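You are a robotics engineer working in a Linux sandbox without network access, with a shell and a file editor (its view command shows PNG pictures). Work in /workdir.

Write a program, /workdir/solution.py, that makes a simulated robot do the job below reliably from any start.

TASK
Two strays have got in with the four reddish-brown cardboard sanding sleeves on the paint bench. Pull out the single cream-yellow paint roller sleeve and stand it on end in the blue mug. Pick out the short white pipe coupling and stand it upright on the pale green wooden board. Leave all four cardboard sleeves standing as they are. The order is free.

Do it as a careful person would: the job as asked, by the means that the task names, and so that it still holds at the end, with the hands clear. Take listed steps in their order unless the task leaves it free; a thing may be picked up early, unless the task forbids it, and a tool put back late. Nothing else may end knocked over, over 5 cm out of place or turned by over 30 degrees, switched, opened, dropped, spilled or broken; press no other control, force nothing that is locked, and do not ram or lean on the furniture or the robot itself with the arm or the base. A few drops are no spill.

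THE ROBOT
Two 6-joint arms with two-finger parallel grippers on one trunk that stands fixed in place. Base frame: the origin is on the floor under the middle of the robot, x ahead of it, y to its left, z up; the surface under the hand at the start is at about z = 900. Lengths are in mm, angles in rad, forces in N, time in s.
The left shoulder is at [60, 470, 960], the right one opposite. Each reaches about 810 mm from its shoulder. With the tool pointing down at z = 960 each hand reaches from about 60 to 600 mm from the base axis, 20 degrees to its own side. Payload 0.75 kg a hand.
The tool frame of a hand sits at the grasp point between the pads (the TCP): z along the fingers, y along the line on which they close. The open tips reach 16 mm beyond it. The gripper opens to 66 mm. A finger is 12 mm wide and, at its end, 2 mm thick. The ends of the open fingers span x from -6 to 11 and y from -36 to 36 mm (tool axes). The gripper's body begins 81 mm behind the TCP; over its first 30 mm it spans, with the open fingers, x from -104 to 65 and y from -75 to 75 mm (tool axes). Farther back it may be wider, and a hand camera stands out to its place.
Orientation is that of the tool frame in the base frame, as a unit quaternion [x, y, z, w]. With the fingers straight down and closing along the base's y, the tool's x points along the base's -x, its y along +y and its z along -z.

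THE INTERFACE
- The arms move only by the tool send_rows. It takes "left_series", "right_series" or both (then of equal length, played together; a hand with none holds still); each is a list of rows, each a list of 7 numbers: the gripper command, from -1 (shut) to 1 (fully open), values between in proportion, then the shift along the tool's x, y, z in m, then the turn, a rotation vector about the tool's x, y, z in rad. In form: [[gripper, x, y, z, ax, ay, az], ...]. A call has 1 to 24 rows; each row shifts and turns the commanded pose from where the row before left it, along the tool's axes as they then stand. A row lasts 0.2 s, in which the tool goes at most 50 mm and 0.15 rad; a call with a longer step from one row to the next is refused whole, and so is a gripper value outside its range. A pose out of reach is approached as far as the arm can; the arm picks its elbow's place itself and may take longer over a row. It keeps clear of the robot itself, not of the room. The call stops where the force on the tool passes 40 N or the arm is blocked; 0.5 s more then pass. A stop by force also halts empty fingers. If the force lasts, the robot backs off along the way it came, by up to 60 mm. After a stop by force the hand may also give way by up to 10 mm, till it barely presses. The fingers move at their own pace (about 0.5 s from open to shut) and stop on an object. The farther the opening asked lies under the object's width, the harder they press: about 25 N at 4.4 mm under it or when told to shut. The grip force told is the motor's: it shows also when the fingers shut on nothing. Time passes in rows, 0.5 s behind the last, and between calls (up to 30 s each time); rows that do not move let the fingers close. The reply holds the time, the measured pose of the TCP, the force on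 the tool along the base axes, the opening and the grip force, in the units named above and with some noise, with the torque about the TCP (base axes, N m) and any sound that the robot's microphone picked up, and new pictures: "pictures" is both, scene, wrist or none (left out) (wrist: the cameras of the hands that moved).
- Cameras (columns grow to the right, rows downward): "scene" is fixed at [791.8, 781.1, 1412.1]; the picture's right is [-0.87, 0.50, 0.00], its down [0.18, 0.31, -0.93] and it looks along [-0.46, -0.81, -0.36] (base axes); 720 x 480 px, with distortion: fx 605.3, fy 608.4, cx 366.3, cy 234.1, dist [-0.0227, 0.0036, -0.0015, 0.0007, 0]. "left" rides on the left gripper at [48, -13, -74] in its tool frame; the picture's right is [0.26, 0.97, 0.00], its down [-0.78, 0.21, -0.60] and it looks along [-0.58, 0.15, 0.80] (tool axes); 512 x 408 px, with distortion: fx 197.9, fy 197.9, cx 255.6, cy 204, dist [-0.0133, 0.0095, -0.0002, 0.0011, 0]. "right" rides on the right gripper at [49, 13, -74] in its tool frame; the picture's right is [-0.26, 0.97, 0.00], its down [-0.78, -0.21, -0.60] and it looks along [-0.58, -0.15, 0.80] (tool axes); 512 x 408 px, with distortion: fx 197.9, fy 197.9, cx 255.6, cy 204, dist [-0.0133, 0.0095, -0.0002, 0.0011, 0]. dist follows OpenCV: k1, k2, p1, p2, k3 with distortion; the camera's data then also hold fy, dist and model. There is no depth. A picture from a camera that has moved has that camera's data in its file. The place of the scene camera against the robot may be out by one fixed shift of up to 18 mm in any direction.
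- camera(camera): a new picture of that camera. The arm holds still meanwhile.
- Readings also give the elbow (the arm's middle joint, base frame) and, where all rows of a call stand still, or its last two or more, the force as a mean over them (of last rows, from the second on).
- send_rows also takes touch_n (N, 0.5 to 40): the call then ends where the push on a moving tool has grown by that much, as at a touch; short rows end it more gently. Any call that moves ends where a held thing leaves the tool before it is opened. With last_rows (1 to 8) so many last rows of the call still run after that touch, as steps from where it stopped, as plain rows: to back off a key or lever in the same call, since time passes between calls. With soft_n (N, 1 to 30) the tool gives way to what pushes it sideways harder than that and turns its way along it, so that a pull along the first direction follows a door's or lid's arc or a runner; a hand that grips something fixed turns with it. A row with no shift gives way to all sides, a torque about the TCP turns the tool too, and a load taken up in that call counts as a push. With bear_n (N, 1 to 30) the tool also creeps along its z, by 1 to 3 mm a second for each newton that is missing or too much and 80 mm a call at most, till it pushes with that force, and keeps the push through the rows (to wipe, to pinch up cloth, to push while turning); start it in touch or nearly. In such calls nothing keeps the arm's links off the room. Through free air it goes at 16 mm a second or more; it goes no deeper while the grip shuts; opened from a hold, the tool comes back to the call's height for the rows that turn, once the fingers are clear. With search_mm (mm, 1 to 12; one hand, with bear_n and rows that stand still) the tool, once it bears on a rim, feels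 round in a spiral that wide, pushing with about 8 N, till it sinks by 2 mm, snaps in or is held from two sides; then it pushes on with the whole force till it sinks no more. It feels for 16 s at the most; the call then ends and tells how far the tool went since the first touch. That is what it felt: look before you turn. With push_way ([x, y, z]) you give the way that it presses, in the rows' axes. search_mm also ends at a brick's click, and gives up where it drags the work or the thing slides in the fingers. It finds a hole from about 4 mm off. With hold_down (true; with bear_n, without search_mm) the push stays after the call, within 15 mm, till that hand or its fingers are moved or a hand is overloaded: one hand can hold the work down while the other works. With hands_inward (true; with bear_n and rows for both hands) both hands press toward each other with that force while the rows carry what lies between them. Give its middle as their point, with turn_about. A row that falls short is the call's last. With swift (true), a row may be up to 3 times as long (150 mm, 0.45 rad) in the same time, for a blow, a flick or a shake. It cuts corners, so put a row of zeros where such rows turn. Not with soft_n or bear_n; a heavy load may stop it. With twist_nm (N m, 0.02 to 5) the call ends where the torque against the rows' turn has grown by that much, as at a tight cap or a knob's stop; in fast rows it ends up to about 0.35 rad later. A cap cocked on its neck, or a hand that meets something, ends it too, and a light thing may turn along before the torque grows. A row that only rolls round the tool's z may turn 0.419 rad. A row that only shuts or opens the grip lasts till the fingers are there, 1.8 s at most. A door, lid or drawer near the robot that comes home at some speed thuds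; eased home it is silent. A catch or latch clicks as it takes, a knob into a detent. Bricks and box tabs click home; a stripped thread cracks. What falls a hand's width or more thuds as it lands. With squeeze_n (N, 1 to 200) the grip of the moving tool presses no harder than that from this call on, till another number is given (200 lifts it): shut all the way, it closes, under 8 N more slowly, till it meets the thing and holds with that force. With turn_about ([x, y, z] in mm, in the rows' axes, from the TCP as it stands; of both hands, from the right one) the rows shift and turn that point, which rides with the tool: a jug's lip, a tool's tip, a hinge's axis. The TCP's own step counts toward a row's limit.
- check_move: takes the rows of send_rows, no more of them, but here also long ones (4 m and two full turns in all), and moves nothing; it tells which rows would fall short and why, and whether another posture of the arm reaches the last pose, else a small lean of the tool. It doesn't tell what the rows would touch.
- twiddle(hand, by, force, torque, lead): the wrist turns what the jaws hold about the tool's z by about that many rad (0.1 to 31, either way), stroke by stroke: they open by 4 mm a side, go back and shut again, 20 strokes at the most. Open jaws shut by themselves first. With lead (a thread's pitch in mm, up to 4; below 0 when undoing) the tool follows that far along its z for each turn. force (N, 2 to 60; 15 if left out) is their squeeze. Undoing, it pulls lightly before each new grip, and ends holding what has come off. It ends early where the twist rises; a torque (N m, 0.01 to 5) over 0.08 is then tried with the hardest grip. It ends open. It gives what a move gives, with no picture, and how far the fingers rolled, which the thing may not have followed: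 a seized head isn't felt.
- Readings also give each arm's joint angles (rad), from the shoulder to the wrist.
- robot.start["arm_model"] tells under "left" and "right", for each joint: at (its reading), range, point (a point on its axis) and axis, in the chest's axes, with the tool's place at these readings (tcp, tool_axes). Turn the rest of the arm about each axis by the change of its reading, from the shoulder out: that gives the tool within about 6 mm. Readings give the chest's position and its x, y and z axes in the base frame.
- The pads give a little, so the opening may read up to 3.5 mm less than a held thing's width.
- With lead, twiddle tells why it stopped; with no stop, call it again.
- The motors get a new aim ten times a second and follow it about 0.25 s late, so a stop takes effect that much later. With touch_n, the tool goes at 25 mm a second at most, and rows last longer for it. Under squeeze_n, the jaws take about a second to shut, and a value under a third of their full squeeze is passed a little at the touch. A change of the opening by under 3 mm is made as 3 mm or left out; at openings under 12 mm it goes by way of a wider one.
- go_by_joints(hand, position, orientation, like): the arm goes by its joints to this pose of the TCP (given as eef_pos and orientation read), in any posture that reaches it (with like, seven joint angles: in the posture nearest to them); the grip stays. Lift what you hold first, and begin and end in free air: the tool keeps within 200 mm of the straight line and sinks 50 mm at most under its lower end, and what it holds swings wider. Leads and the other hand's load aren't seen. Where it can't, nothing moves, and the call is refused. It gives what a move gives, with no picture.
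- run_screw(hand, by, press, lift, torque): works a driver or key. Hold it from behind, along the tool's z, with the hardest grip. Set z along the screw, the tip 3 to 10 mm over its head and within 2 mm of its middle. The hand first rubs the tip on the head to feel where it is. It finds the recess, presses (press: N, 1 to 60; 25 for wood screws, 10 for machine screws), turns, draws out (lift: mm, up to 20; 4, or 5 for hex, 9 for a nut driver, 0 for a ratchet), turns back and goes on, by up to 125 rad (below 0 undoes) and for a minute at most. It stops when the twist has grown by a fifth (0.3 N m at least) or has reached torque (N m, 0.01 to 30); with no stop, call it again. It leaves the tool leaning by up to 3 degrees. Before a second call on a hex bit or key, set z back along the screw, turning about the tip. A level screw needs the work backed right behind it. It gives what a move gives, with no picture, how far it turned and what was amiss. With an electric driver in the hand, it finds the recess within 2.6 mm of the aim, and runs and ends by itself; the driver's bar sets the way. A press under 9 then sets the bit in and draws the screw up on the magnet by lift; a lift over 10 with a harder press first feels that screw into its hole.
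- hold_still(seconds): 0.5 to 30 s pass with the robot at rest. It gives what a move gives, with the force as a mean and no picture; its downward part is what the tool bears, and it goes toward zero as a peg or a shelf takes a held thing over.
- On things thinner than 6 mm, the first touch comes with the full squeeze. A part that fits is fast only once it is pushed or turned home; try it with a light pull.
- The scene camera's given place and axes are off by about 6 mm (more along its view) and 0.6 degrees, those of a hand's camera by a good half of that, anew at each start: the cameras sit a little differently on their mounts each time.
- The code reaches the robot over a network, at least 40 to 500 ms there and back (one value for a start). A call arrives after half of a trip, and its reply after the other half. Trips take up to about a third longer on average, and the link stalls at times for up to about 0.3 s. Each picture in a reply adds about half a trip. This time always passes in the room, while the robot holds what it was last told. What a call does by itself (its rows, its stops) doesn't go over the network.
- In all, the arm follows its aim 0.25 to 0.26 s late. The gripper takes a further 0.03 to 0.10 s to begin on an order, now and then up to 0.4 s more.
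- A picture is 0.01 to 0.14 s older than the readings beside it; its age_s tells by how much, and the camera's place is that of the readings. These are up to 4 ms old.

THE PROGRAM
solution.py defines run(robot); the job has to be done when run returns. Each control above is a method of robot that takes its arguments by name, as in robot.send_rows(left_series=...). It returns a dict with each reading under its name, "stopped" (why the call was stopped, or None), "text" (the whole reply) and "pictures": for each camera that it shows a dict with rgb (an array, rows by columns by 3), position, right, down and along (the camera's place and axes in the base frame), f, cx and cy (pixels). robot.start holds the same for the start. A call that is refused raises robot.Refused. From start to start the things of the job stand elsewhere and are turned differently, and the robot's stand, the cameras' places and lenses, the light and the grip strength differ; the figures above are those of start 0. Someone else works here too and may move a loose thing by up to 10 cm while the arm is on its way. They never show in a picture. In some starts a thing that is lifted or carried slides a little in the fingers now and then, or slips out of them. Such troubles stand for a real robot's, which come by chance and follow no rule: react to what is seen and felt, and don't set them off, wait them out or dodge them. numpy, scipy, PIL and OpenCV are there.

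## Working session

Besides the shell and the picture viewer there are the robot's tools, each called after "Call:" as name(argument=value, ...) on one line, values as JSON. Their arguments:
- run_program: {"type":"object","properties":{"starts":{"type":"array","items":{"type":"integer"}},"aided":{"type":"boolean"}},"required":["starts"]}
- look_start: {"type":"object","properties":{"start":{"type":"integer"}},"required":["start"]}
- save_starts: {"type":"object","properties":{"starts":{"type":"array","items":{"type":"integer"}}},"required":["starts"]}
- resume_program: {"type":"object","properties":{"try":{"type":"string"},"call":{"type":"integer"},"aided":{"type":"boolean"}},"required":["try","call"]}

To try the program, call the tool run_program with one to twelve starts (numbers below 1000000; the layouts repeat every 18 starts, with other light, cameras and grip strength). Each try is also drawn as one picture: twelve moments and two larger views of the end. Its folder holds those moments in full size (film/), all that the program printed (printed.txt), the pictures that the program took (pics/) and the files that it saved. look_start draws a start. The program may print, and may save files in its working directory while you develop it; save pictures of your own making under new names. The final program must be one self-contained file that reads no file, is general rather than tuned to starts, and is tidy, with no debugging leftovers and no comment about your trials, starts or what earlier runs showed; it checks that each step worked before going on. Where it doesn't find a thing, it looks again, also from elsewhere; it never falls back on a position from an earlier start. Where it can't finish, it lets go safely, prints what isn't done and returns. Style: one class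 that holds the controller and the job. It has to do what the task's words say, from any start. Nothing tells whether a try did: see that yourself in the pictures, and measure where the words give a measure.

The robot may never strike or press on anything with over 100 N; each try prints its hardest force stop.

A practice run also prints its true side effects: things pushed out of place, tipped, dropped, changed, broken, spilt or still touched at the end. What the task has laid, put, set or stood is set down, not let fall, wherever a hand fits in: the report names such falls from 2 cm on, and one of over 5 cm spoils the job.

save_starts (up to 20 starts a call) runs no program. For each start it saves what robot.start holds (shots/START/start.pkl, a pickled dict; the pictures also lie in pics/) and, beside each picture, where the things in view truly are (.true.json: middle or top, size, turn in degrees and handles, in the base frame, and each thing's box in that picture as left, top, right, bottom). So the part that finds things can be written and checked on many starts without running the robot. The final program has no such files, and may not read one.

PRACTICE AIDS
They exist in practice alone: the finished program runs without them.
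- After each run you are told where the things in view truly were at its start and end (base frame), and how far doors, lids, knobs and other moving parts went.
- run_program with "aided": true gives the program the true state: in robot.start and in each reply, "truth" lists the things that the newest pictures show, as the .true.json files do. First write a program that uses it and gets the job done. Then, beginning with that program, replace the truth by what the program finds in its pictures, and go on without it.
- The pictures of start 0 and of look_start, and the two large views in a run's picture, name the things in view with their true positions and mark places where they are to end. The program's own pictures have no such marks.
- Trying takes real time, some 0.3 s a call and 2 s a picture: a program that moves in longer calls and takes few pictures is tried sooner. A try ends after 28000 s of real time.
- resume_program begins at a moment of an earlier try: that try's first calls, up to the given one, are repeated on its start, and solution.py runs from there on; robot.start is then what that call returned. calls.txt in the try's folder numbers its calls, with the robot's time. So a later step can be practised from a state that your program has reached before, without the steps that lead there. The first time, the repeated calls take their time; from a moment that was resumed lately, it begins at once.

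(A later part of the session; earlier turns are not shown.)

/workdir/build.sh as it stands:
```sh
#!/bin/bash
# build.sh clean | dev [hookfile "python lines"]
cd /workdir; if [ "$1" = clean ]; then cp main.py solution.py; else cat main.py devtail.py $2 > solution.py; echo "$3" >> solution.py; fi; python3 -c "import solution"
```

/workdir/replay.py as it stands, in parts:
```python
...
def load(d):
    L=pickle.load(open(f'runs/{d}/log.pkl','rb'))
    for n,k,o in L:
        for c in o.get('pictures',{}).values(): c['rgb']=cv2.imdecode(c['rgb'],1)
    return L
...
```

View /workdir/runs/020_start1004/film.png

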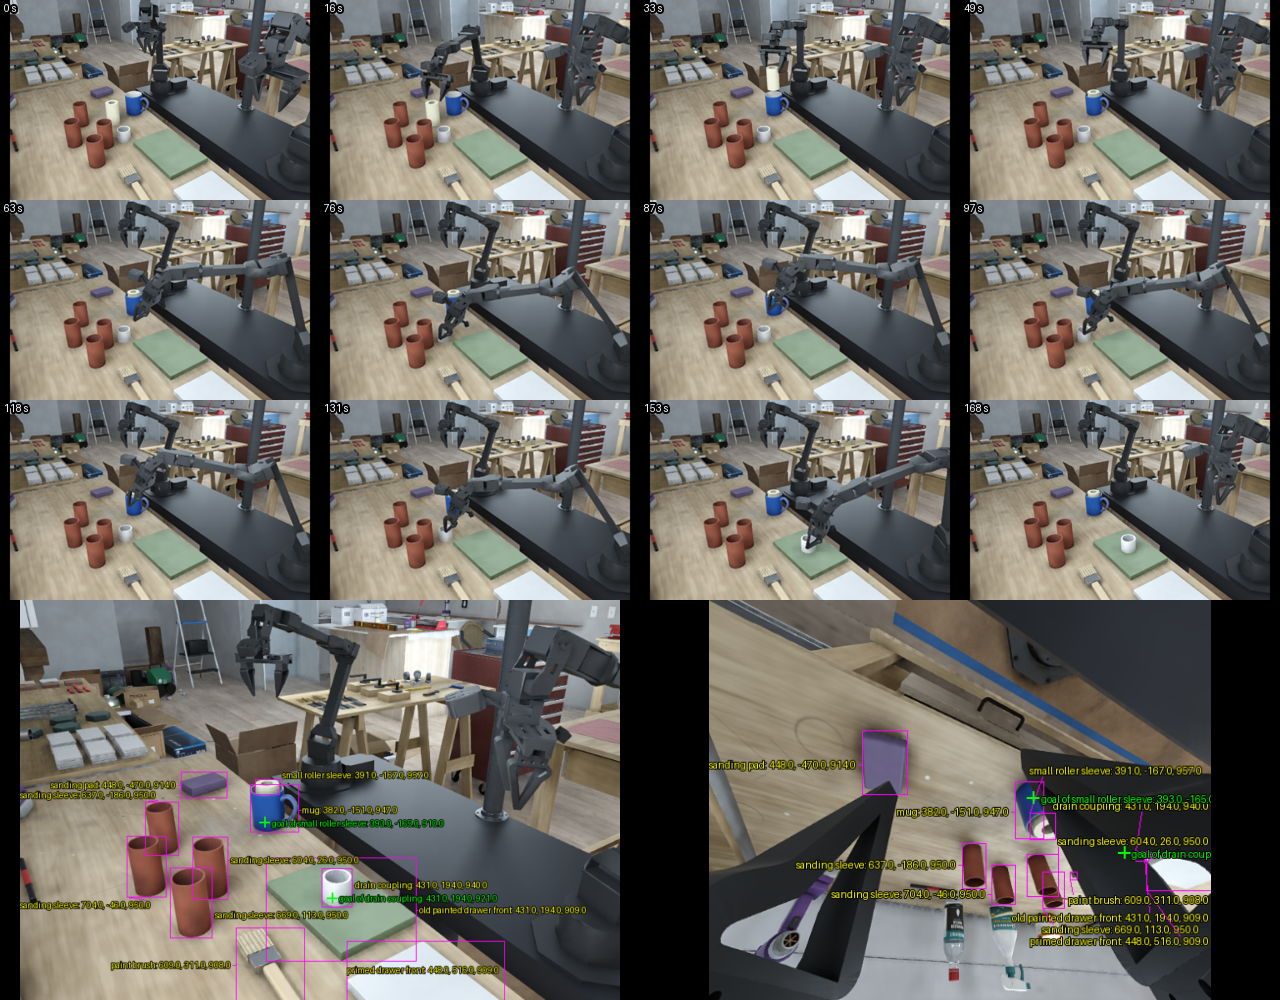

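View /workdir/runs/020_start1009/film.png

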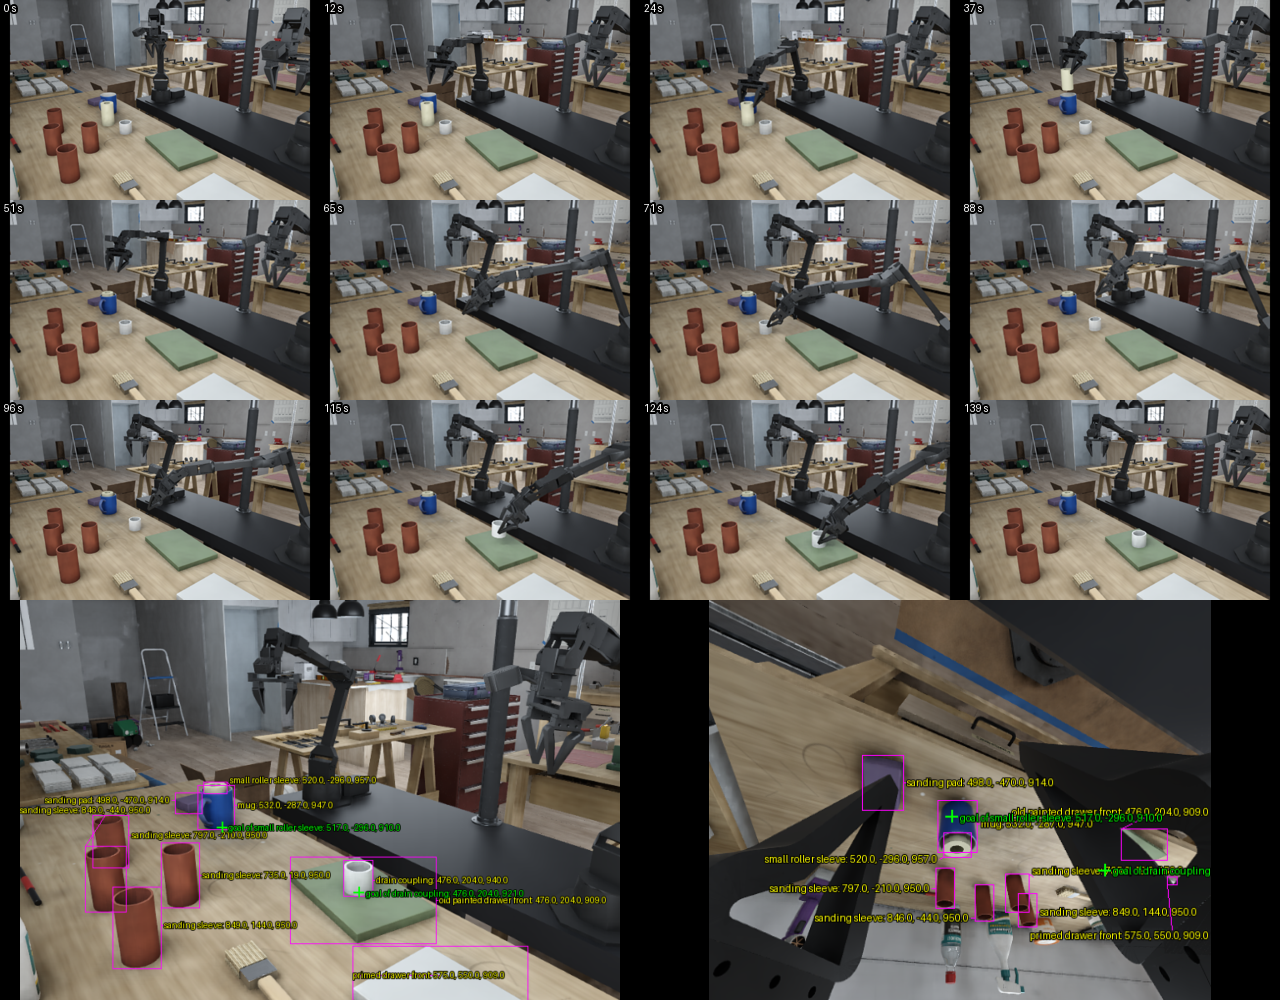

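View /workdir/pics/ends020.png

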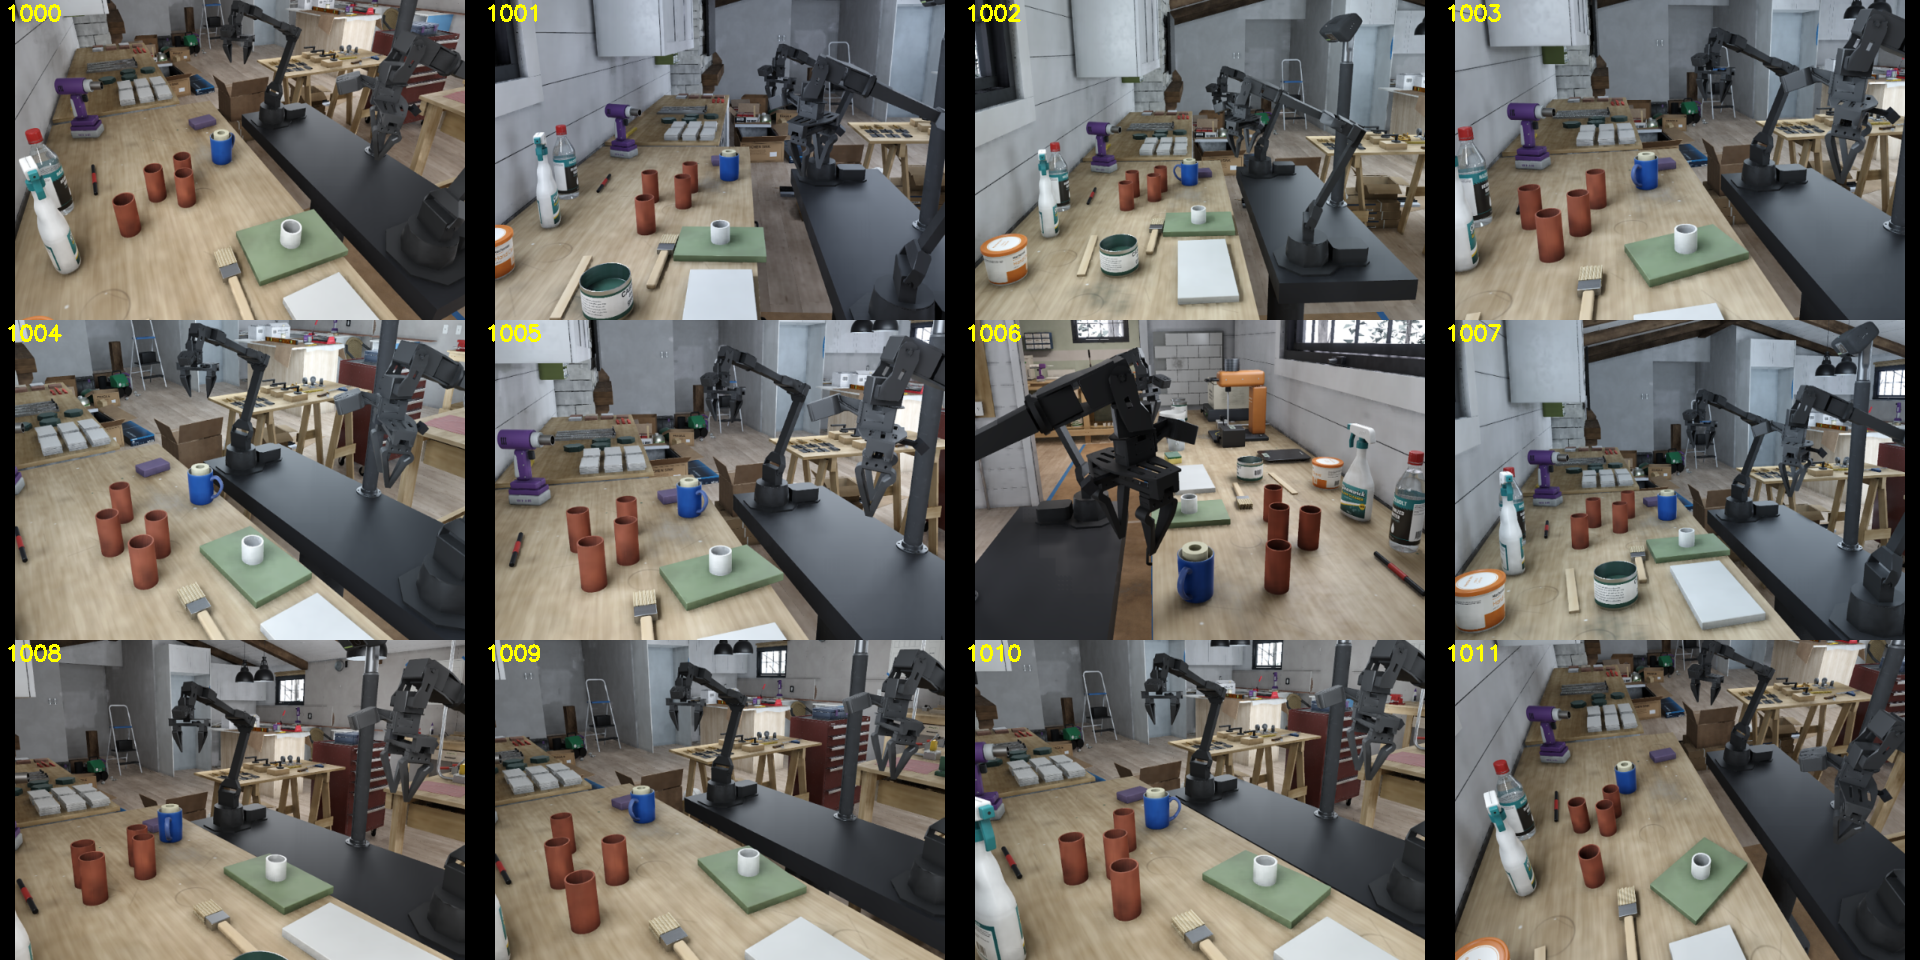

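Call:
run_program(starts=[1012,1013,1014,1015,1016,1017,52341,170777,333333,481516,700001,918273], aided=false)

```text
start 1012: the program ran to its end; ended at 105 s after 64 calls; force stops 0; side effects: none; picture: runs/021_start1012/film.png
truly, at the start (base frame, mm): small roller sleeve middle [447.0, -125.0, 950.0], turned 142.0 degrees; mug middle [395.0, -248.0, 947.0], turned -91.0 degrees; drain coupling middle [439.0, 94.0, 922.0], turned 86.0 degrees; old painted drawer front middle [380.0, 239.0, 909.0], turned -170.0 degrees; sanding sleeve middle [564.0, -166.0, 950.0], turned -169.0 degrees; sanding sleeve middle [623.0, 13.0, 950.0], turned -23.0 degrees; sanding sleeve middle [719.0, -61.0, 950.0], turned 26.0 degrees; sanding sleeve middle [671.0, 108.0, 950.0], turned -38.0 degrees; primed drawer front middle [398.0, 505.0, 909.0], turned -88.0 degrees; sanding pad middle [398.0, -470.0, 914.0], turned -80.0 degrees; paint brush middle [559.0, 300.0, 908.0], turned 88.0 degrees; open paint can middle [638.0, 485.0, 937.0], turned -90.0 degrees
truly, at the end (base frame, mm): small roller sleeve middle [392.0, -231.0, 957.0], turned 131.0 degrees; mug middle [395.0, -248.0, 947.0], turned -91.0 degrees; drain coupling middle [381.0, 238.0, 940.0], turned 98.0 degrees; old painted drawer front middle [380.0, 239.0, 909.0], turned -170.0 degrees; sanding sleeve middle [564.0, -166.0, 950.0], turned -169.0 degrees; sanding sleeve middle [623.0, 13.0, 950.0], turned -23.0 degrees; sanding sleeve middle [719.0, -61.0, 950.0], turned 26.0 degrees; sanding sleeve middle [671.0, 108.0, 950.0], turned -38.0 degrees; sanding pad middle [398.0, -470.0, 914.0], turned -80.0 degrees; primed drawer front middle [398.0, 505.0, 909.0],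 turned -88.0 degrees; paint brush middle [559.0, 300.0, 908.0], turned 88.0 degrees; open paint can middle [638.0, 485.0, 937.0], turned -90.0 degrees
truly, parts that move: finishing drawer slides from 0 (shut) to 340 (open) mm: 0 at the start, 0 to 0 on the way, 0 at the end; masking drawer slides from 0 (shut) to 340 (open) mm: 0 at the start, 0 to 0 on the way, 0 at the end

start 1013: the program ran to its end; ended at 118 s after 78 calls; force stops 0; side effects: none; picture: runs/021_start1013/film.png
truly, at the start (base frame, mm): small roller sleeve middle [442.0, -74.0, 950.0], turned -68.0 degrees; mug middle [412.0, -209.0, 947.0], turned -103.0 degrees; drain coupling middle [395.0, 28.0, 922.0], turned -169.0 degrees; old painted drawer front middle [393.0, 280.0, 909.0], turned -2.0 degrees; sanding sleeve middle [561.0, -57.0, 950.0], turned 110.0 degrees; sanding sleeve middle [561.0, 41.0, 950.0], turned 45.0 degrees; sanding sleeve middle [661.0, -22.0, 950.0], turned 177.0 degrees; sanding sleeve middle [683.0, 157.0, 950.0], turned 126.0 degrees; sanding pad middle [398.0, -420.0, 914.0], turned -80.0 degrees
truly, at the end (base frame, mm): small roller sleeve middle [416.0, -192.0, 957.0], turned -101.0 degrees; mug middle [412.0, -209.0, 947.0], turned -103.0 degrees; drain coupling middle [395.0, 278.0, 940.0], turned -155.0 degrees; old painted drawer front middle [393.0, 280.0, 909.0], turned -2.0 degrees; sanding sleeve middle [561.0, -57.0, 950.0], turned 110.0 degrees; sanding sleeve middle [561.0, 41.0, 950.0], turned 45.0 degrees; sanding sleeve middle [661.0, -22.0, 950.0], turned 177.0 degrees; sanding sleeve middle [683.0, 157.0, 950.0], turned 126.0 degrees; sanding pad middle [398.0, -420.0, 914.0], turned -80.0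 degrees; primed drawer front middle [398.0, 559.0, 909.0], turned -88.0 degrees; paint brush middle [559.0, 354.0, 908.0], turned 88.0 degrees
truly, parts that move: finishing drawer slides from 0 (shut) to 340 (open) mm: 0 at the start, 0 to 0 on the way, 0 at the end

start 1014: the program ran to its end; ended at 111 s after 63 calls; force stops 0; side effects: none; picture: runs/021_start1014/film.png
truly, at the start (base frame, mm): small roller sleeve middle [449.0, -130.0, 950.0], turned -172.0 degrees; mug middle [418.0, -276.0, 947.0], turned -139.0 degrees; drain coupling middle [420.0, 77.0, 922.0], turned -49.0 degrees; old painted drawer front middle [439.0, 230.0, 909.0], turned -1.0 degrees; sanding sleeve middle [633.0, -132.0, 950.0], turned 64.0 degrees; sanding sleeve middle [640.0, -47.0, 950.0], turned 180.0 degrees; sanding sleeve middle [720.0, -107.0, 950.0], turned 180.0 degrees; sanding sleeve middle [744.0, 94.0, 950.0], turned 174.0 degrees; primed drawer front middle [448.0, 503.0, 909.0], turned -88.0 degrees; sanding pad middle [448.0, -470.0, 914.0], turned -80.0 degrees
truly, at the end (base frame, mm): small roller sleeve middle [430.0, -263.0, 957.0], turned 172.0 degrees; mug middle [418.0, -276.0, 947.0], turned -139.0 degrees; drain coupling middle [441.0, 230.0, 940.0], turned -40.0 degrees; old painted drawer front middle [439.0, 230.0, 909.0], turned -1.0 degrees; sanding sleeve middle [633.0, -132.0, 950.0], turned 64.0 degrees; sanding sleeve middle [640.0, -47.0, 950.0], turned 180.0 degrees; sanding sleeve middle [720.0, -107.0, 950.0], turned 180.0 degrees; sanding sleeve middle [744.0, 94.0, 950.0], turned 174.0 degrees; sanding pad middle [448.0, -470.0, 914.0], turned -80.0 degrees; primed drawer front middle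 [448.0, 503.0, 909.0], turned -88.0 degrees; paint brush middle [609.0, 298.0, 908.0], turned 88.0 degrees
truly, parts that move: finishing drawer slides from 0 (shut) to 340 (open) mm: 0 at the start, 0 to 0 on the way, 0 at the end

start 1015: the program ran to its end; ended at 146 s after 90 calls; force stops 2, the hardest at 40 N; side effects: none; picture: runs/021_start1015/film.png
truly, at the start (base frame, mm): small roller sleeve middle [631.0, -145.0, 950.0], turned 27.0 degrees; mug middle [560.0, -354.0, 947.0], turned -70.0 degrees; drain coupling middle [667.0, 49.0, 922.0], turned 121.0 degrees; old painted drawer front middle [529.0, 218.0, 909.0], turned 174.0 degrees; sanding sleeve middle [732.0, -138.0, 950.0], turned -13.0 degrees; sanding sleeve middle [717.0, -43.0, 950.0], turned -134.0 degrees; sanding sleeve middle [870.0, -75.0, 950.0], turned -119.0 degrees; sanding sleeve middle [768.0, 93.0, 950.0], turned 13.0 degrees; primed drawer front middle [556.0, 500.0, 909.0], turned -88.0 degrees; grout sponge middle [478.0, 780.0, 916.0]
truly, at the end (base frame, mm): small roller sleeve middle [557.0, -333.0, 957.0], turned 35.0 degrees; mug middle [561.0, -351.0, 947.0], turned -74.0 degrees; drain coupling middle [532.0, 216.0, 940.0], turned 152.0 degrees; old painted drawer front middle [529.0, 218.0, 909.0], turned 174.0 degrees; sanding sleeve middle [732.0, -138.0, 950.0], turned -13.0 degrees; sanding sleeve middle [717.0, -43.0, 950.0], turned -134.0 degrees; sanding sleeve middle [870.0, -75.0, 950.0], turned -119.0 degrees; sanding sleeve middle [768.0, 93.0, 950.0], turned 13.0 degrees; sanding pad middle [498.0, -520.0, 914.0], turned -80.0 degrees; primed drawer front middle [556.0, 500.0, 909.0], turned -88.0 degrees
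truly, parts that move: finishing drawer slides from 0 (shut) to 340 (open) mm: 0 at the start, 0 to 0 on the way, 0 at the end; water spray bottle trigger turns from 0 (shut) to 20 (open) degrees: -0 at the start, -0 to -0 on the way, -0 at the end; masking drawer slides from 0 (shut) to 340 (open) mm: 0 at the start, 0 to 0 on the way, 0 at the end

start 1016: the program ran to its end; ended at 111 s after 68 calls; force stops 0; side effects: none; picture: runs/021_start1016/film.png
truly, at the start (base frame, mm): small roller sleeve middle [409.0, -13.0, 950.0], turned 169.0 degrees; mug middle [490.0, -144.0, 947.0], turned 179.0 degrees; drain coupling middle [522.0, 82.0, 922.0], turned -144.0 degrees; old painted drawer front middle [423.0, 255.0, 909.0], turned 10.0 degrees; sanding sleeve middle [639.0, -31.0, 950.0], turned -92.0 degrees; sanding sleeve middle [650.0, 50.0, 950.0], turned 180.0 degrees; sanding sleeve middle [744.0, 16.0, 950.0], turned 80.0 degrees; sanding sleeve middle [680.0, 215.0, 950.0], turned -69.0 degrees; sanding pad middle [398.0, -420.0, 914.0], turned -80.0 degrees
truly, at the end (base frame, mm): small roller sleeve middle [508.0, -145.0, 957.0], turned 154.0 degrees; mug middle [490.0, -144.0, 947.0], turned 179.0 degrees; drain coupling middle [425.0, 255.0, 940.0], turned -137.0 degrees; old painted drawer front middle [423.0, 255.0, 909.0], turned 10.0 degrees; sanding sleeve middle [639.0, -31.0, 950.0], turned -92.0 degrees; sanding sleeve middle [650.0, 50.0, 950.0], turned 180.0 degrees; sanding sleeve middle [744.0, 16.0, 950.0], turned 80.0 degrees; sanding sleeve middle [680.0, 215.0, 950.0], turned -69.0 degrees; sanding pad middle [398.0, -420.0, 914.0], turned -80.0 degrees; primed drawer front middle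 [458.0, 600.0, 909.0], turned -88.0 degrees; paint brush middle [619.0, 395.0, 908.0], turned 88.0 degrees
truly, parts that move: finishing drawer slides from 0 (shut) to 340 (open) mm: 0 at the start, 0 to 0 on the way, 0 at the end; water spray bottle trigger turns from 0 (shut) to 20 (open) degrees: -0 at the start, -0 to -0 on the way, -0 at the end; masking drawer slides from 0 (shut) to 340 (open) mm: 0 at the start, 0 to 0 on the way, 0 at the end

start 1017: the program ran to its end; ended at 123 s after 68 calls; force stops 0; side effects: none; picture: runs/021_start1017/film.png
truly, at the start (base frame, mm): small roller sleeve middle [537.0, -91.0, 950.0], turned 148.0 degrees; mug middle [541.0, -191.0, 947.0], turned -171.0 degrees; drain coupling middle [519.0, 68.0, 922.0], turned 16.0 degrees; old painted drawer front middle [510.0, 255.0, 909.0], turned 180.0 degrees; sanding sleeve middle [655.0, -91.0, 950.0], turned 4.0 degrees; sanding sleeve middle [657.0, -10.0, 950.0], turned -176.0 degrees; sanding sleeve middle [770.0, -65.0, 950.0], turned 180.0 degrees; sanding sleeve middle [845.0, 43.0, 950.0], turned 4.0 degrees; primed drawer front middle [498.0, 545.0, 909.0], turned -88.0 degrees
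truly, at the end (base frame, mm): small roller sleeve middle [558.0, -190.0, 957.0], turned 138.0 degrees; mug middle [541.0, -191.0, 947.0], turned -171.0 degrees; drain coupling middle [512.0, 256.0, 940.0], turned 31.0 degrees; old painted drawer front middle [510.0, 255.0, 909.0], turned 180.0 degrees; sanding sleeve middle [655.0, -91.0, 950.0], turned 4.0 degrees; sanding sleeve middle [657.0, -10.0, 950.0], turned -176.0 degrees; sanding sleeve middle [770.0, -65.0, 950.0], turned 180.0 degrees; sanding sleeve middle [845.0, 43.0, 950.0], turned 4.0 degrees; sanding pad middle [498.0, -420.0, 914.0], turned -80.0 degrees; primed drawer front middle [498.0, 545.0, 909.0], turned -88.0 degrees
truly, parts that move: finishing drawer slides from 0 (shut) to 340 (open) mm: 0 at the start, 0 to 0 on the way, 0 at the end

start 52341: the program ran to its end; ended at 129 s after 65 calls; force stops 0; side effects: none; picture: runs/021_start52341/film.png
truly, at the start (base frame, mm): small roller sleeve middle [474.0, -142.0, 950.0], turned -168.0 degrees; mug middle [413.0, -262.0, 947.0], turned 126.0 degrees; drain coupling middle [502.0, -49.0, 922.0], turned 58.0 degrees; old painted drawer front middle [427.0, 111.0, 909.0], turned -167.0 degrees; sanding sleeve middle [621.0, -173.0, 950.0], turned -167.0 degrees; sanding sleeve middle [629.0, -26.0, 950.0], turned -62.0 degrees; sanding sleeve middle [746.0, -123.0, 950.0], turned -119.0 degrees; sanding sleeve middle [707.0, 69.0, 950.0], turned 27.0 degrees; primed drawer front middle [448.0, 468.0, 909.0], turned -88.0 degrees; sanding pad middle [448.0, -420.0, 914.0], turned -80.0 degrees
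truly, at the end (base frame, mm): small roller sleeve middle [425.0, -273.0, 957.0], turned -174.0 degrees; mug middle [413.0, -262.0, 947.0], turned 126.0 degrees; drain coupling middle [426.0, 110.0, 940.0], turned 66.0 degrees; old painted drawer front middle [427.0, 111.0, 909.0], turned -167.0 degrees; sanding sleeve middle [621.0, -173.0, 950.0], turned -167.0 degrees; sanding sleeve middle [629.0, -26.0, 950.0], turned -62.0 degrees; sanding sleeve middle [746.0, -123.0, 950.0], turned -119.0 degrees; sanding sleeve middle [707.0, 69.0, 950.0], turned 27.0 degrees; sanding pad middle [448.0, -420.0, 914.0], turned -80.0 degrees; primed drawer front middle [448.0, 468.0, 909.0], turned -88.0 degrees
truly, parts that move: finishing drawer slides from 0 (shut) to 340 (open) mm: 0 at the start, 0 to 0 on the way, 0 at the end; masking drawer slides from 0 (shut) to 340 (open) mm: 0 at the start, 0 to 0 on the way, 0 at the end

start 170777: the program ran to its end; ended at 110 s after 74 calls; force stops 0; side effects: none; picture: runs/021_start170777/film.png
truly, at the start (base frame, mm): small roller sleeve middle [452.0, -85.0, 950.0], turned 42.0 degrees; mug middle [477.0, -291.0, 947.0], turned -61.0 degrees; drain coupling middle [453.0, 67.0, 922.0], turned -106.0 degrees; old painted drawer front middle [474.0, 260.0, 909.0], turned -180.0 degrees; sanding sleeve middle [608.0, -141.0, 950.0], turned -139.0 degrees; sanding sleeve middle [616.0, -4.0, 950.0], turned 34.0 degrees; sanding sleeve middle [737.0, -45.0, 950.0], turned 136.0 degrees; sanding sleeve middle [702.0, 177.0, 950.0], turned -179.0 degrees; primed drawer front middle [462.0, 550.0, 909.0], turned -88.0 degrees; paint brush middle [623.0, 345.0, 908.0], turned 88.0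 degrees; sanding pad middle [498.0, -470.0, 914.0], turned -80.0 degrees
truly, at the end (base frame, mm): small roller sleeve middle [469.0, -277.0, 957.0], turned 27.0 degrees; mug middle [477.0, -291.0, 947.0], turned -61.0 degrees; drain coupling middle [476.0, 263.0, 940.0], turned -83.0 degrees; old painted drawer front middle [474.0, 260.0, 909.0], turned 180.0 degrees; sanding sleeve middle [608.0, -141.0, 950.0], turned -139.0 degrees; sanding sleeve middle [616.0, -4.0, 950.0], turned 34.0 degrees; sanding sleeve middle [737.0, -45.0, 950.0], turned 136.0 degrees; sanding sleeve middle [702.0, 177.0, 950.0], turned -179.0 degrees; sanding pad middle [498.0, -470.0, 914.0], turned -80.0 degrees; primed drawer front middle [462.0, 550.0, 909.0], turned -88.0 degrees; paint brush middle [623.0, 345.0, 908.0], turned 88.0 degrees
truly, parts that move: finishing drawer slides from 0 (shut) to 340 (open) mm: 0 at the start, 0 to 0 on the way, 0 at the end; masking drawer slides from 0 (shut) to 340 (open) mm: 0 at the start, 0 to 0 on the way, 0 at the end

start 333333: the program ran to its end; ended at 142 s after 77 calls; force stops 0; side effects: none; picture: runs/021_start333333/film.png
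truly, at the start (base frame, mm): small roller sleeve middle [537.0, -91.0, 950.0], turned 148.0 degrees; mug middle [541.0, -191.0, 947.0], turned -171.0 degrees; drain coupling middle [519.0, 68.0, 922.0], turned 16.0 degrees; old painted drawer front middle [510.0, 255.0, 909.0], turned -180.0 degrees; sanding sleeve middle [655.0, -91.0, 950.0], turned 4.0 degrees; sanding sleeve middle [657.0, -10.0, 950.0], turned -176.0 degrees; sanding sleeve middle [770.0, -65.0, 950.0], turned 180.0 degrees; sanding sleeve middle [845.0, 43.0, 950.0], turned 4.0 degrees; sanding pad middle [498.0, -420.0, 914.0], turned -80.0 degrees
truly, at the end (base frame, mm): small roller sleeve middle [559.0, -187.0, 957.0], turned 141.0 degrees; mug middle [541.0, -191.0, 947.0], turned -171.0 degrees; drain coupling middle [512.0, 255.0, 940.0], turned 31.0 degrees; old painted drawer front middle [510.0, 255.0, 909.0], turned 180.0 degrees; sanding sleeve middle [655.0, -91.0, 950.0], turned 4.0 degrees; sanding sleeve middle [657.0, -10.0, 950.0], turned -176.0 degrees; sanding sleeve middle [770.0, -65.0, 950.0], turned 180.0 degrees; sanding sleeve middle [845.0, 43.0, 950.0], turned 4.0 degrees; sanding pad middle [498.0, -420.0, 914.0], turned -80.0 degrees; primed drawer front middle [498.0, 545.0, 909.0], turned -88.0 degrees
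truly, parts that move: finishing drawer slides from 0 (shut) to 340 (open) mm: 0 at the start, 0 to 0 on the way, 0 at the end

start 481516: the program ran to its end; ended at 120 s after 75 calls; force stops 0; side effects: none; picture: runs/021_start481516/film.png
truly, at the start (base frame, mm): small roller sleeve middle [417.0, -15.0, 950.0], turned -120.0 degrees; mug middle [366.0, -166.0, 947.0], turned -123.0 degrees; drain coupling middle [524.0, 121.0, 922.0], turned 10.0 degrees; old painted drawer front middle [397.0, 260.0, 909.0], turned 0.0 degrees; sanding sleeve middle [559.0, -154.0, 950.0], turned -58.0 degrees; sanding sleeve middle [625.0, 50.0, 950.0], turned 180.0 degrees; sanding sleeve middle [700.0, 17.0, 950.0], turned -92.0 degrees; sanding sleeve middle [652.0, 195.0, 950.0], turned 145.0 degrees; sanding pad middle [398.0, -420.0, 914.0], turned -80.0 degrees; paint brush middle [594.0, 395.0, 908.0], turned 88.0 degrees
truly, at the end (base frame, mm): small roller sleeve middle [376.0, -149.0, 957.0], turned -130.0 degrees; mug middle [366.0, -166.0, 947.0], turned -123.0 degrees; drain coupling middle [398.0, 259.0, 940.0], turned 17.0 degrees; old painted drawer front middle [397.0, 260.0, 909.0], turned 0.0 degrees; sanding sleeve middle [559.0, -154.0, 950.0], turned -58.0 degrees; sanding sleeve middle [625.0, 50.0, 950.0], turned 180.0 degrees; sanding sleeve middle [700.0, 17.0, 950.0], turned -92.0 degrees; sanding sleeve middle [652.0, 195.0, 950.0], turned 145.0 degrees; sanding pad middle [398.0, -420.0, 914.0], turned -80.0 degrees; primed drawer front middle [433.0, 600.0, 909.0], turned -88.0 degrees; paint brush middle [594.0, 395.0, 908.0], turned 88.0 degrees
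truly, parts that move: finishing drawer slides from 0 (shut) to 340 (open) mm: 0 at the start, 0 to 0 on the way, 0 at the end; water spray bottle trigger turns from 0 (shut) to 20 (open) degrees: -0 at the start, -0 to -0 on the way, -0 at the end; masking drawer slides from 0 (shut) to 340 (open) mm: 0 at the start, 0 to 0 on the way, 0 at the end

start 700001: the program ran to its end; ended at 108 s after 70 calls; force stops 0; side effects: none; picture: runs/021_start700001/film.png
truly, at the start (base frame, mm): small roller sleeve middle [552.0, -271.0, 950.0], turned -106.0 degrees; mug middle [442.0, -317.0, 947.0], turned -84.0 degrees; drain coupling middle [530.0, -107.0, 922.0], turned 6.0 degrees; old painted drawer front middle [442.0, 48.0, 909.0], turned -178.0 degrees; sanding sleeve middle [594.0, -354.0, 950.0], turned -107.0 degrees; sanding sleeve middle [639.0, -186.0, 950.0], turned -93.0 degrees; sanding sleeve middle [734.0, -269.0, 950.0], turned -88.0 degrees; sanding sleeve middle [781.0, -63.0, 950.0], turned -66.0 degrees; primed drawer front middle [448.0, 343.0, 909.0], turned -88.0 degrees; sanding pad middle [448.0, -520.0, 914.0], turned -80.0 degrees; grout sponge middle [428.0, 780.0, 916.0]
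truly, at the end (base frame, mm): small roller sleeve middle [439.0, -299.0, 957.0], turned -112.0 degrees; mug middle [442.0, -317.0, 947.0], turned -84.0 degrees; drain coupling middle [442.0, 50.0, 940.0], turned 30.0 degrees; old painted drawer front middle [442.0, 48.0, 909.0], turned -178.0 degrees; sanding sleeve middle [594.0, -354.0, 950.0], turned -107.0 degrees; sanding sleeve middle [639.0, -186.0, 950.0], turned -93.0 degrees; sanding sleeve middle [734.0, -269.0, 950.0], turned -88.0 degrees; sanding sleeve middle [781.0, -63.0, 950.0], turned -66.0 degrees; primed drawer front middle [448.0, 343.0, 909.0], turned -88.0 degrees; sanding pad middle [448.0, -520.0, 914.0], turned -80.0 degrees
truly, parts that move: finishing drawer slides from 0 (shut) to 340 (open) mm: 0 at the start, 0 to 0 on the way, 0 at the end; masking drawer slides from 0 (shut) to 340 (open) mm: 0 at the start, 0 to 0 on the way, 0 at the end

start 918273: the program ran to its end; ended at 123 s after 75 calls; force stops 0; side effects: none; picture: runs/021_start918273/film.png
truly, at the start (base frame, mm): small roller sleeve middle [551.0, -110.0, 950.0], turned -33.0 degrees; mug middle [633.0, -266.0, 947.0], turned -120.0 degrees; drain coupling middle [640.0, 22.0, 922.0], turned 58.0 degrees; old painted drawer front middle [493.0, 237.0, 909.0], turned 33.0 degrees; sanding sleeve middle [706.0, -107.0, 950.0], turned 12.0 degrees; sanding sleeve middle [731.0, -23.0, 950.0], turned 91.0 degrees; sanding sleeve middle [816.0, -60.0, 950.0], turned 180.0 degrees; sanding sleeve middle [780.0, 169.0, 950.0], turned -19.0 degrees; primed drawer front middle [544.0, 550.0, 909.0], turned -88.0 degrees; sanding pad middle [448.0, -470.0, 914.0], turned -80.0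 degrees
truly, at the end (base frame, mm): small roller sleeve middle [642.0, -246.0, 957.0], turned -46.0 degrees; mug middle [633.0, -266.0, 947.0], turned -119.0 degrees; drain coupling middle [495.0, 239.0, 940.0], turned 143.0 degrees; old painted drawer front middle [493.0, 237.0, 909.0], turned 33.0 degrees; sanding sleeve middle [706.0, -107.0, 950.0], turned 12.0 degrees; sanding sleeve middle [731.0, -23.0, 950.0], turned 91.0 degrees; sanding sleeve middle [816.0, -60.0, 950.0], turned 180.0 degrees; sanding sleeve middle [780.0, 169.0, 950.0], turned -19.0 degrees; sanding pad middle [448.0, -470.0, 914.0], turned -80.0 degrees; primed drawer front middle [544.0, 550.0, 909.0], turned -88.0 degrees
truly, parts that move: finishing drawer slides from 0 (shut) to 340 (open) mm: 0 at the start, 0 to 0 on the way, 0 at the end; heat gun trigger slides from 0 (shut) to 8 (open) mm: -0 at the start, -0 to -0 on the way, -0 at the end; water spray bottle trigger turns from 0 (shut) to 20 (open) degrees: -0 at the start, -0 to -0 on the way, -0 at the end; masking drawer slides from 0 (shut) to 340 (open) mm: 0 at the start, 0 to 0 on the way, 0 at the end
```

```bash
cd /workdir; cat runs/021_start1015/calls.txt | cut -c1-200 | sed -n 15,60p; ls runs/021_start1015/pics | grep png | head -40; python3 - <<'E'
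import cv2,glob,numpy as np
o=[]
for s in [1012, 1013, 1014, 1015, 1016, 1017, 52341, 170777, 333333, 481516, 700001, 918273]:
    f=sorted(glob.glob(f'runs/021_start{s}/film/*.png'))
    last=cv2.resize(cv2.imread(f[-1]),(480,320));cv2.putText(last,str(s),(5,20),0,.7,(0,255,255),2);o.append(last)
cv2.imwrite('pics/ends021.png',np.vstack([np.hstack(o[i:i+4]) for i in (0,4,8)]))
E
```

```text
15 24.7 s send_rows
16 27.5 s send_rows
17 28.6 s send_rows
18 29.4 s send_rows
19 31.4 s send_rows
20 32.4 s send_rows
21 33.5 s send_rows
22 34.3 s send_rows
23 36.3 s send_rows
24 37.4 s send_rows
25 38.2 s send_rows
26 38.8 s camera
27 39.3 s camera
28 40.7 s send_rows
29 42.0 s send_rows
30 43.0 s send_rows
31 43.9 s send_rows
32 44.5 s camera
33 45.2 s camera
34 48.5 s send_rows
35 49.5 s send_rows
36 51.1 s send_rows
37 56.6 s send_rows
38 62.0 s send_rows
39 64.1 s send_rows
40 65.1 s send_rows
41 66.0 s send_rows
42 67.9 s send_rows
43 68.8 s send_rows
44 69.3 s camera
45 71.8 s send_rows
46 72.9 s send_rows
47 73.9 s send_rows
48 75.0 s send_rows
49 76.0 s send_rows
50 76.9 s send_rows
51 79.4 s send_rows
52 80.4 s send_rows
53 81.5 s send_rows
54 83.1 s send_rows
55 85.6 s send_rows
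56 86.4 s send_rows
57 89.8 s send_rows
58 92.4 s send_rows
59 93.5 s send_rows
60 97.5 s send_rows
000_left.png
000_right.png
000_scene.png
009_right.png
009_scene.png
012_right.png
018_right.png
018_scene.png
021_right.png
026_right.png
030_right.png
031_scene.png
032_left.png
036_right.png
038_scene.png
039_left.png
050_right.png
050_scene.png
052_right.png
053_scene.png
060_right.png
068_right.png
068_scene.png
077_left.png
077_scene.png
079_left.png
082_left.png
084_left.png
088_left.png
094_left.png
094_scene.png
096_left.png
098_left.png
104_left.png
104_scene.png
109_right.png
109_scene.png
```

View /workdir/runs/021_start1015/film.png

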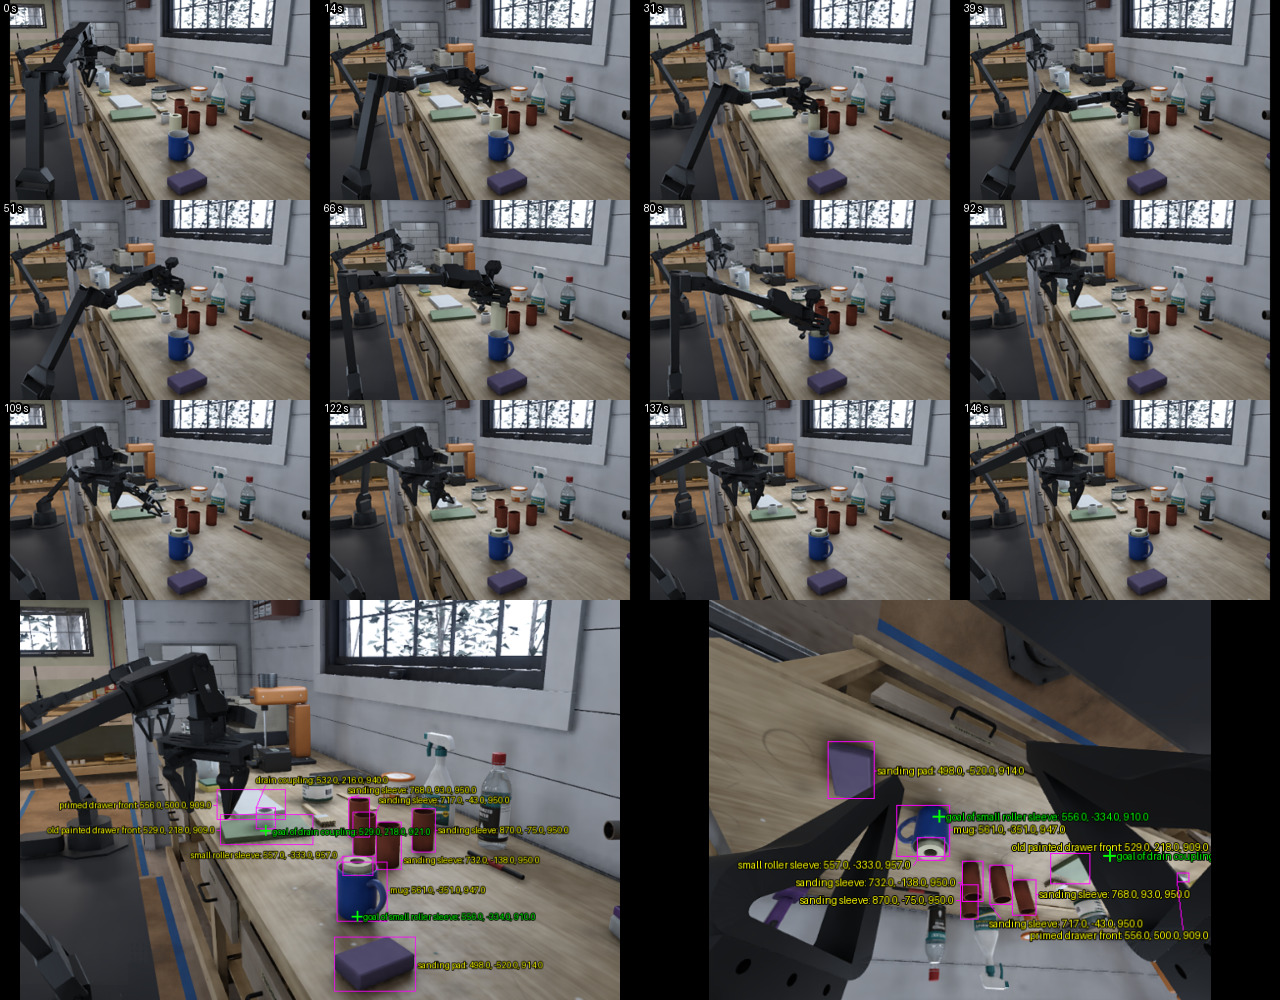

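```bash
cd /workdir && cp main.py main_final020.py && ./build.sh dev
```

```text
(no output)
```

Call:
run_program(starts=[1015], aided=true)

```text
start 1015: the program ran to its end; ended at 120 s after 74 calls; force stops 0; side effects: none; picture: runs/022_start1015/film.png
truly, at the start (base frame, mm): small roller sleeve middle [631.0, -145.0, 950.0], turned 27.0 degrees; mug middle [560.0, -354.0, 947.0], turned -70.0 degrees; drain coupling middle [667.0, 49.0, 922.0], turned 121.0 degrees; old painted drawer front middle [529.0, 218.0, 909.0], turned 174.0 degrees; sanding sleeve middle [732.0, -138.0, 950.0], turned -13.0 degrees; sanding sleeve middle [717.0, -43.0, 950.0], turned -134.0 degrees; sanding sleeve middle [870.0, -75.0, 950.0], turned -119.0 degrees; sanding sleeve middle [768.0, 93.0, 950.0], turned 13.0 degrees; primed drawer front middle [556.0, 500.0, 909.0], turned -88.0 degrees; grout sponge middle [478.0, 780.0, 916.0]
truly, at the end (base frame, mm): small roller sleeve middle [554.0, -336.0, 957.0], turned 10.0 degrees; mug middle [560.0, -354.0, 947.0], turned -70.0 degrees; drain coupling middle [532.0, 218.0, 940.0], turned 143.0 degrees; old painted drawer front middle [529.0, 218.0, 909.0], turned 174.0 degrees; sanding sleeve middle [732.0, -138.0, 950.0], turned -13.0 degrees; sanding sleeve middle [717.0, -43.0, 950.0], turned -134.0 degrees; sanding sleeve middle [870.0, -75.0, 950.0], turned -119.0 degrees; sanding sleeve middle [768.0, 93.0, 950.0], turned 13.0 degrees; sanding pad middle [498.0, -520.0, 914.0], turned -80.0 degrees; primed drawer front middle [556.0, 500.0, 909.0], turned -88.0 degrees
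truly, parts that move: finishing drawer slides from 0 (shut) to 340 (open) mm: 0 at the start, 0 to 0 on the way, 0 at the end; water spray bottle trigger turns from 0 (shut) to 20 (open) degrees: -0 at the start, -0 to -0 on the way, -0 at the end; masking drawer slides from 0 (shut) to 340 (open) mm: 0 at the start, 0 to 0 on the way, 0 at the end
```

View /workdir/pics/ends021.png

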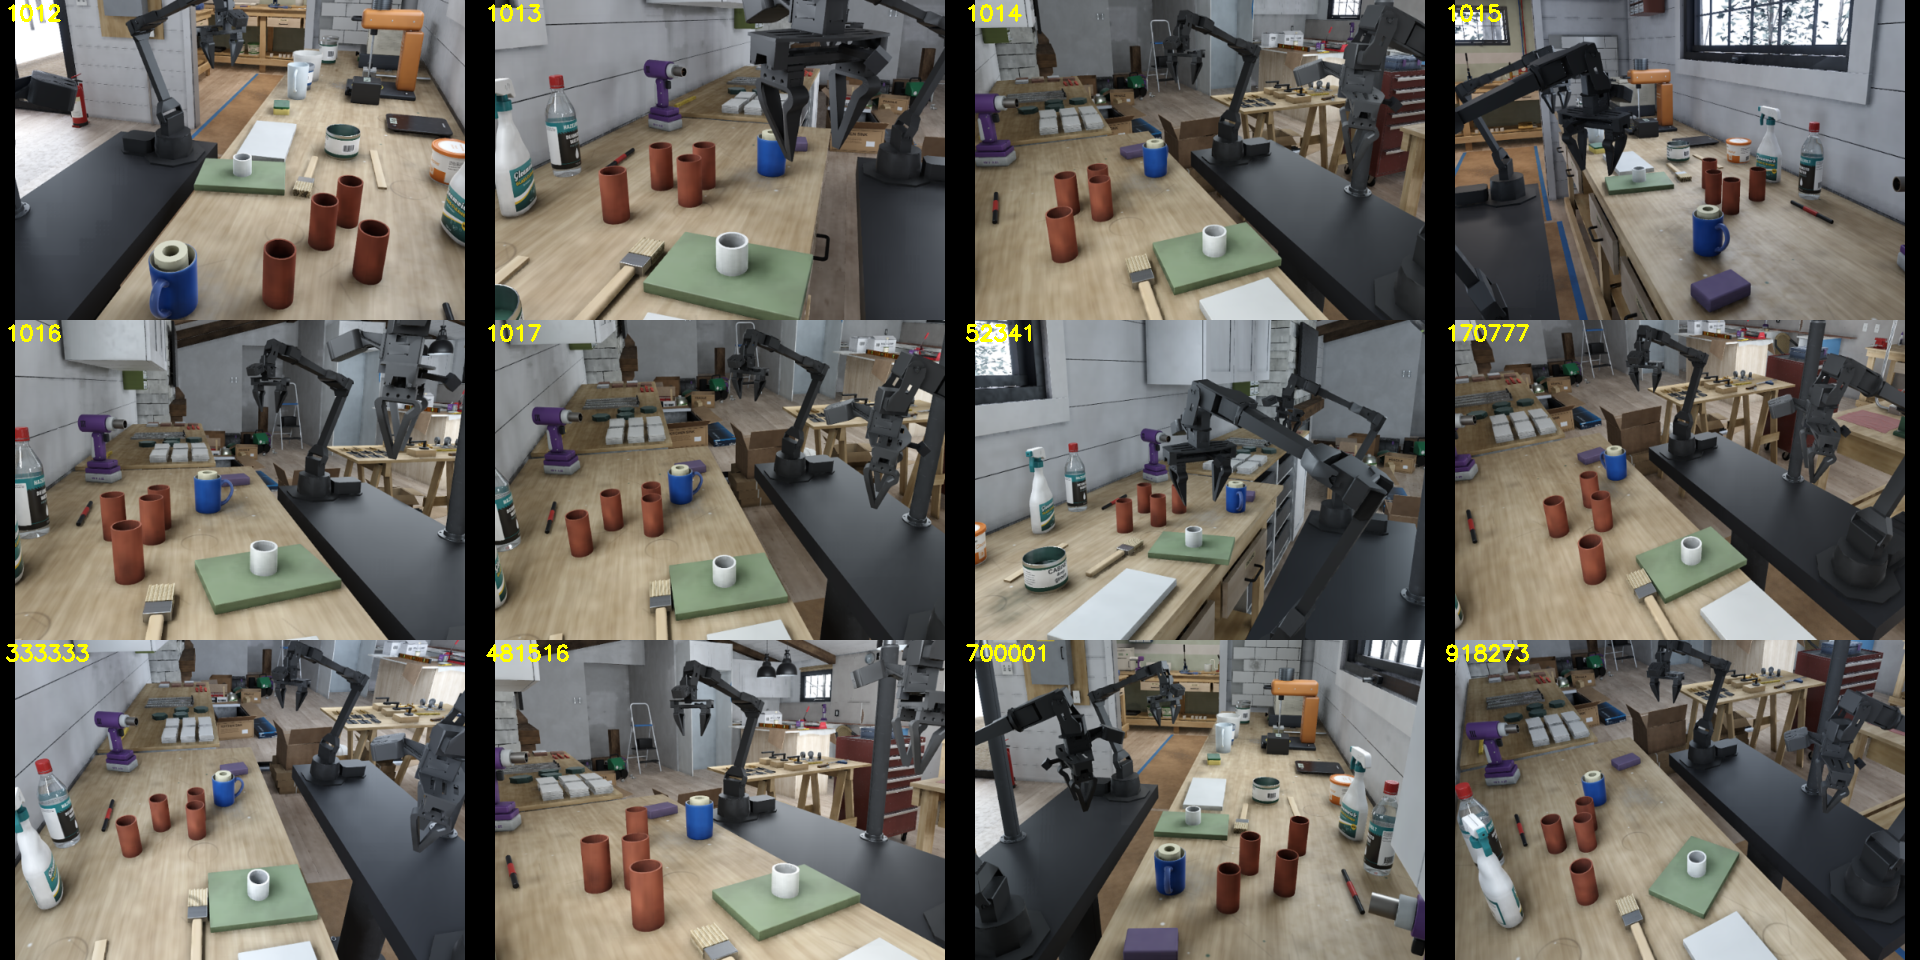

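```bash
cd /workdir && cp main_final020.py solution.py && python3 - <<'E'
import cv2,json,numpy as np
o=[]
for n in ['009_right','018_right','026_right','030_right','036_right','050_right','052_right','060_right']:
    f=f'runs/021_start1015/pics/{n}';im=cv2.imread(f+'.png');j=json.load(open(f+'.json'))
    print(n,j.get('position'),np.round(j.get('along'),2));cv2.putText(im,n,(5,20),0,.7,(0,255,255),2);o.append(im)
cv2.imwrite('pics/a.png',np.vstack([np.hstack(o[:4]),np.hstack(o[4:])]))
E
```

```text
009_right [477.0, -198.0, 1097.7] [ 0.93  0.31 -0.21]
018_right [485.6, -157.8, 1066.7] [0.94 0.34 0.01]
026_right [543.4, -123.8, 1017.4] [0.94 0.34 0.  ]
030_right [566.0, -110.8, 998.3] [0.94 0.35 0.02]
036_right [566.9, -110.9, 1020.6] [0.94 0.34 0.01]
050_right [470.4, -381.2, 1119.8] [ 0.89  0.45 -0.  ]
052_right [472.3, -380.1, 1121.9] [0.89 0.45 0.02]
060_right [473.2, -378.9, 1071.0] [0.89 0.45 0.01]
```

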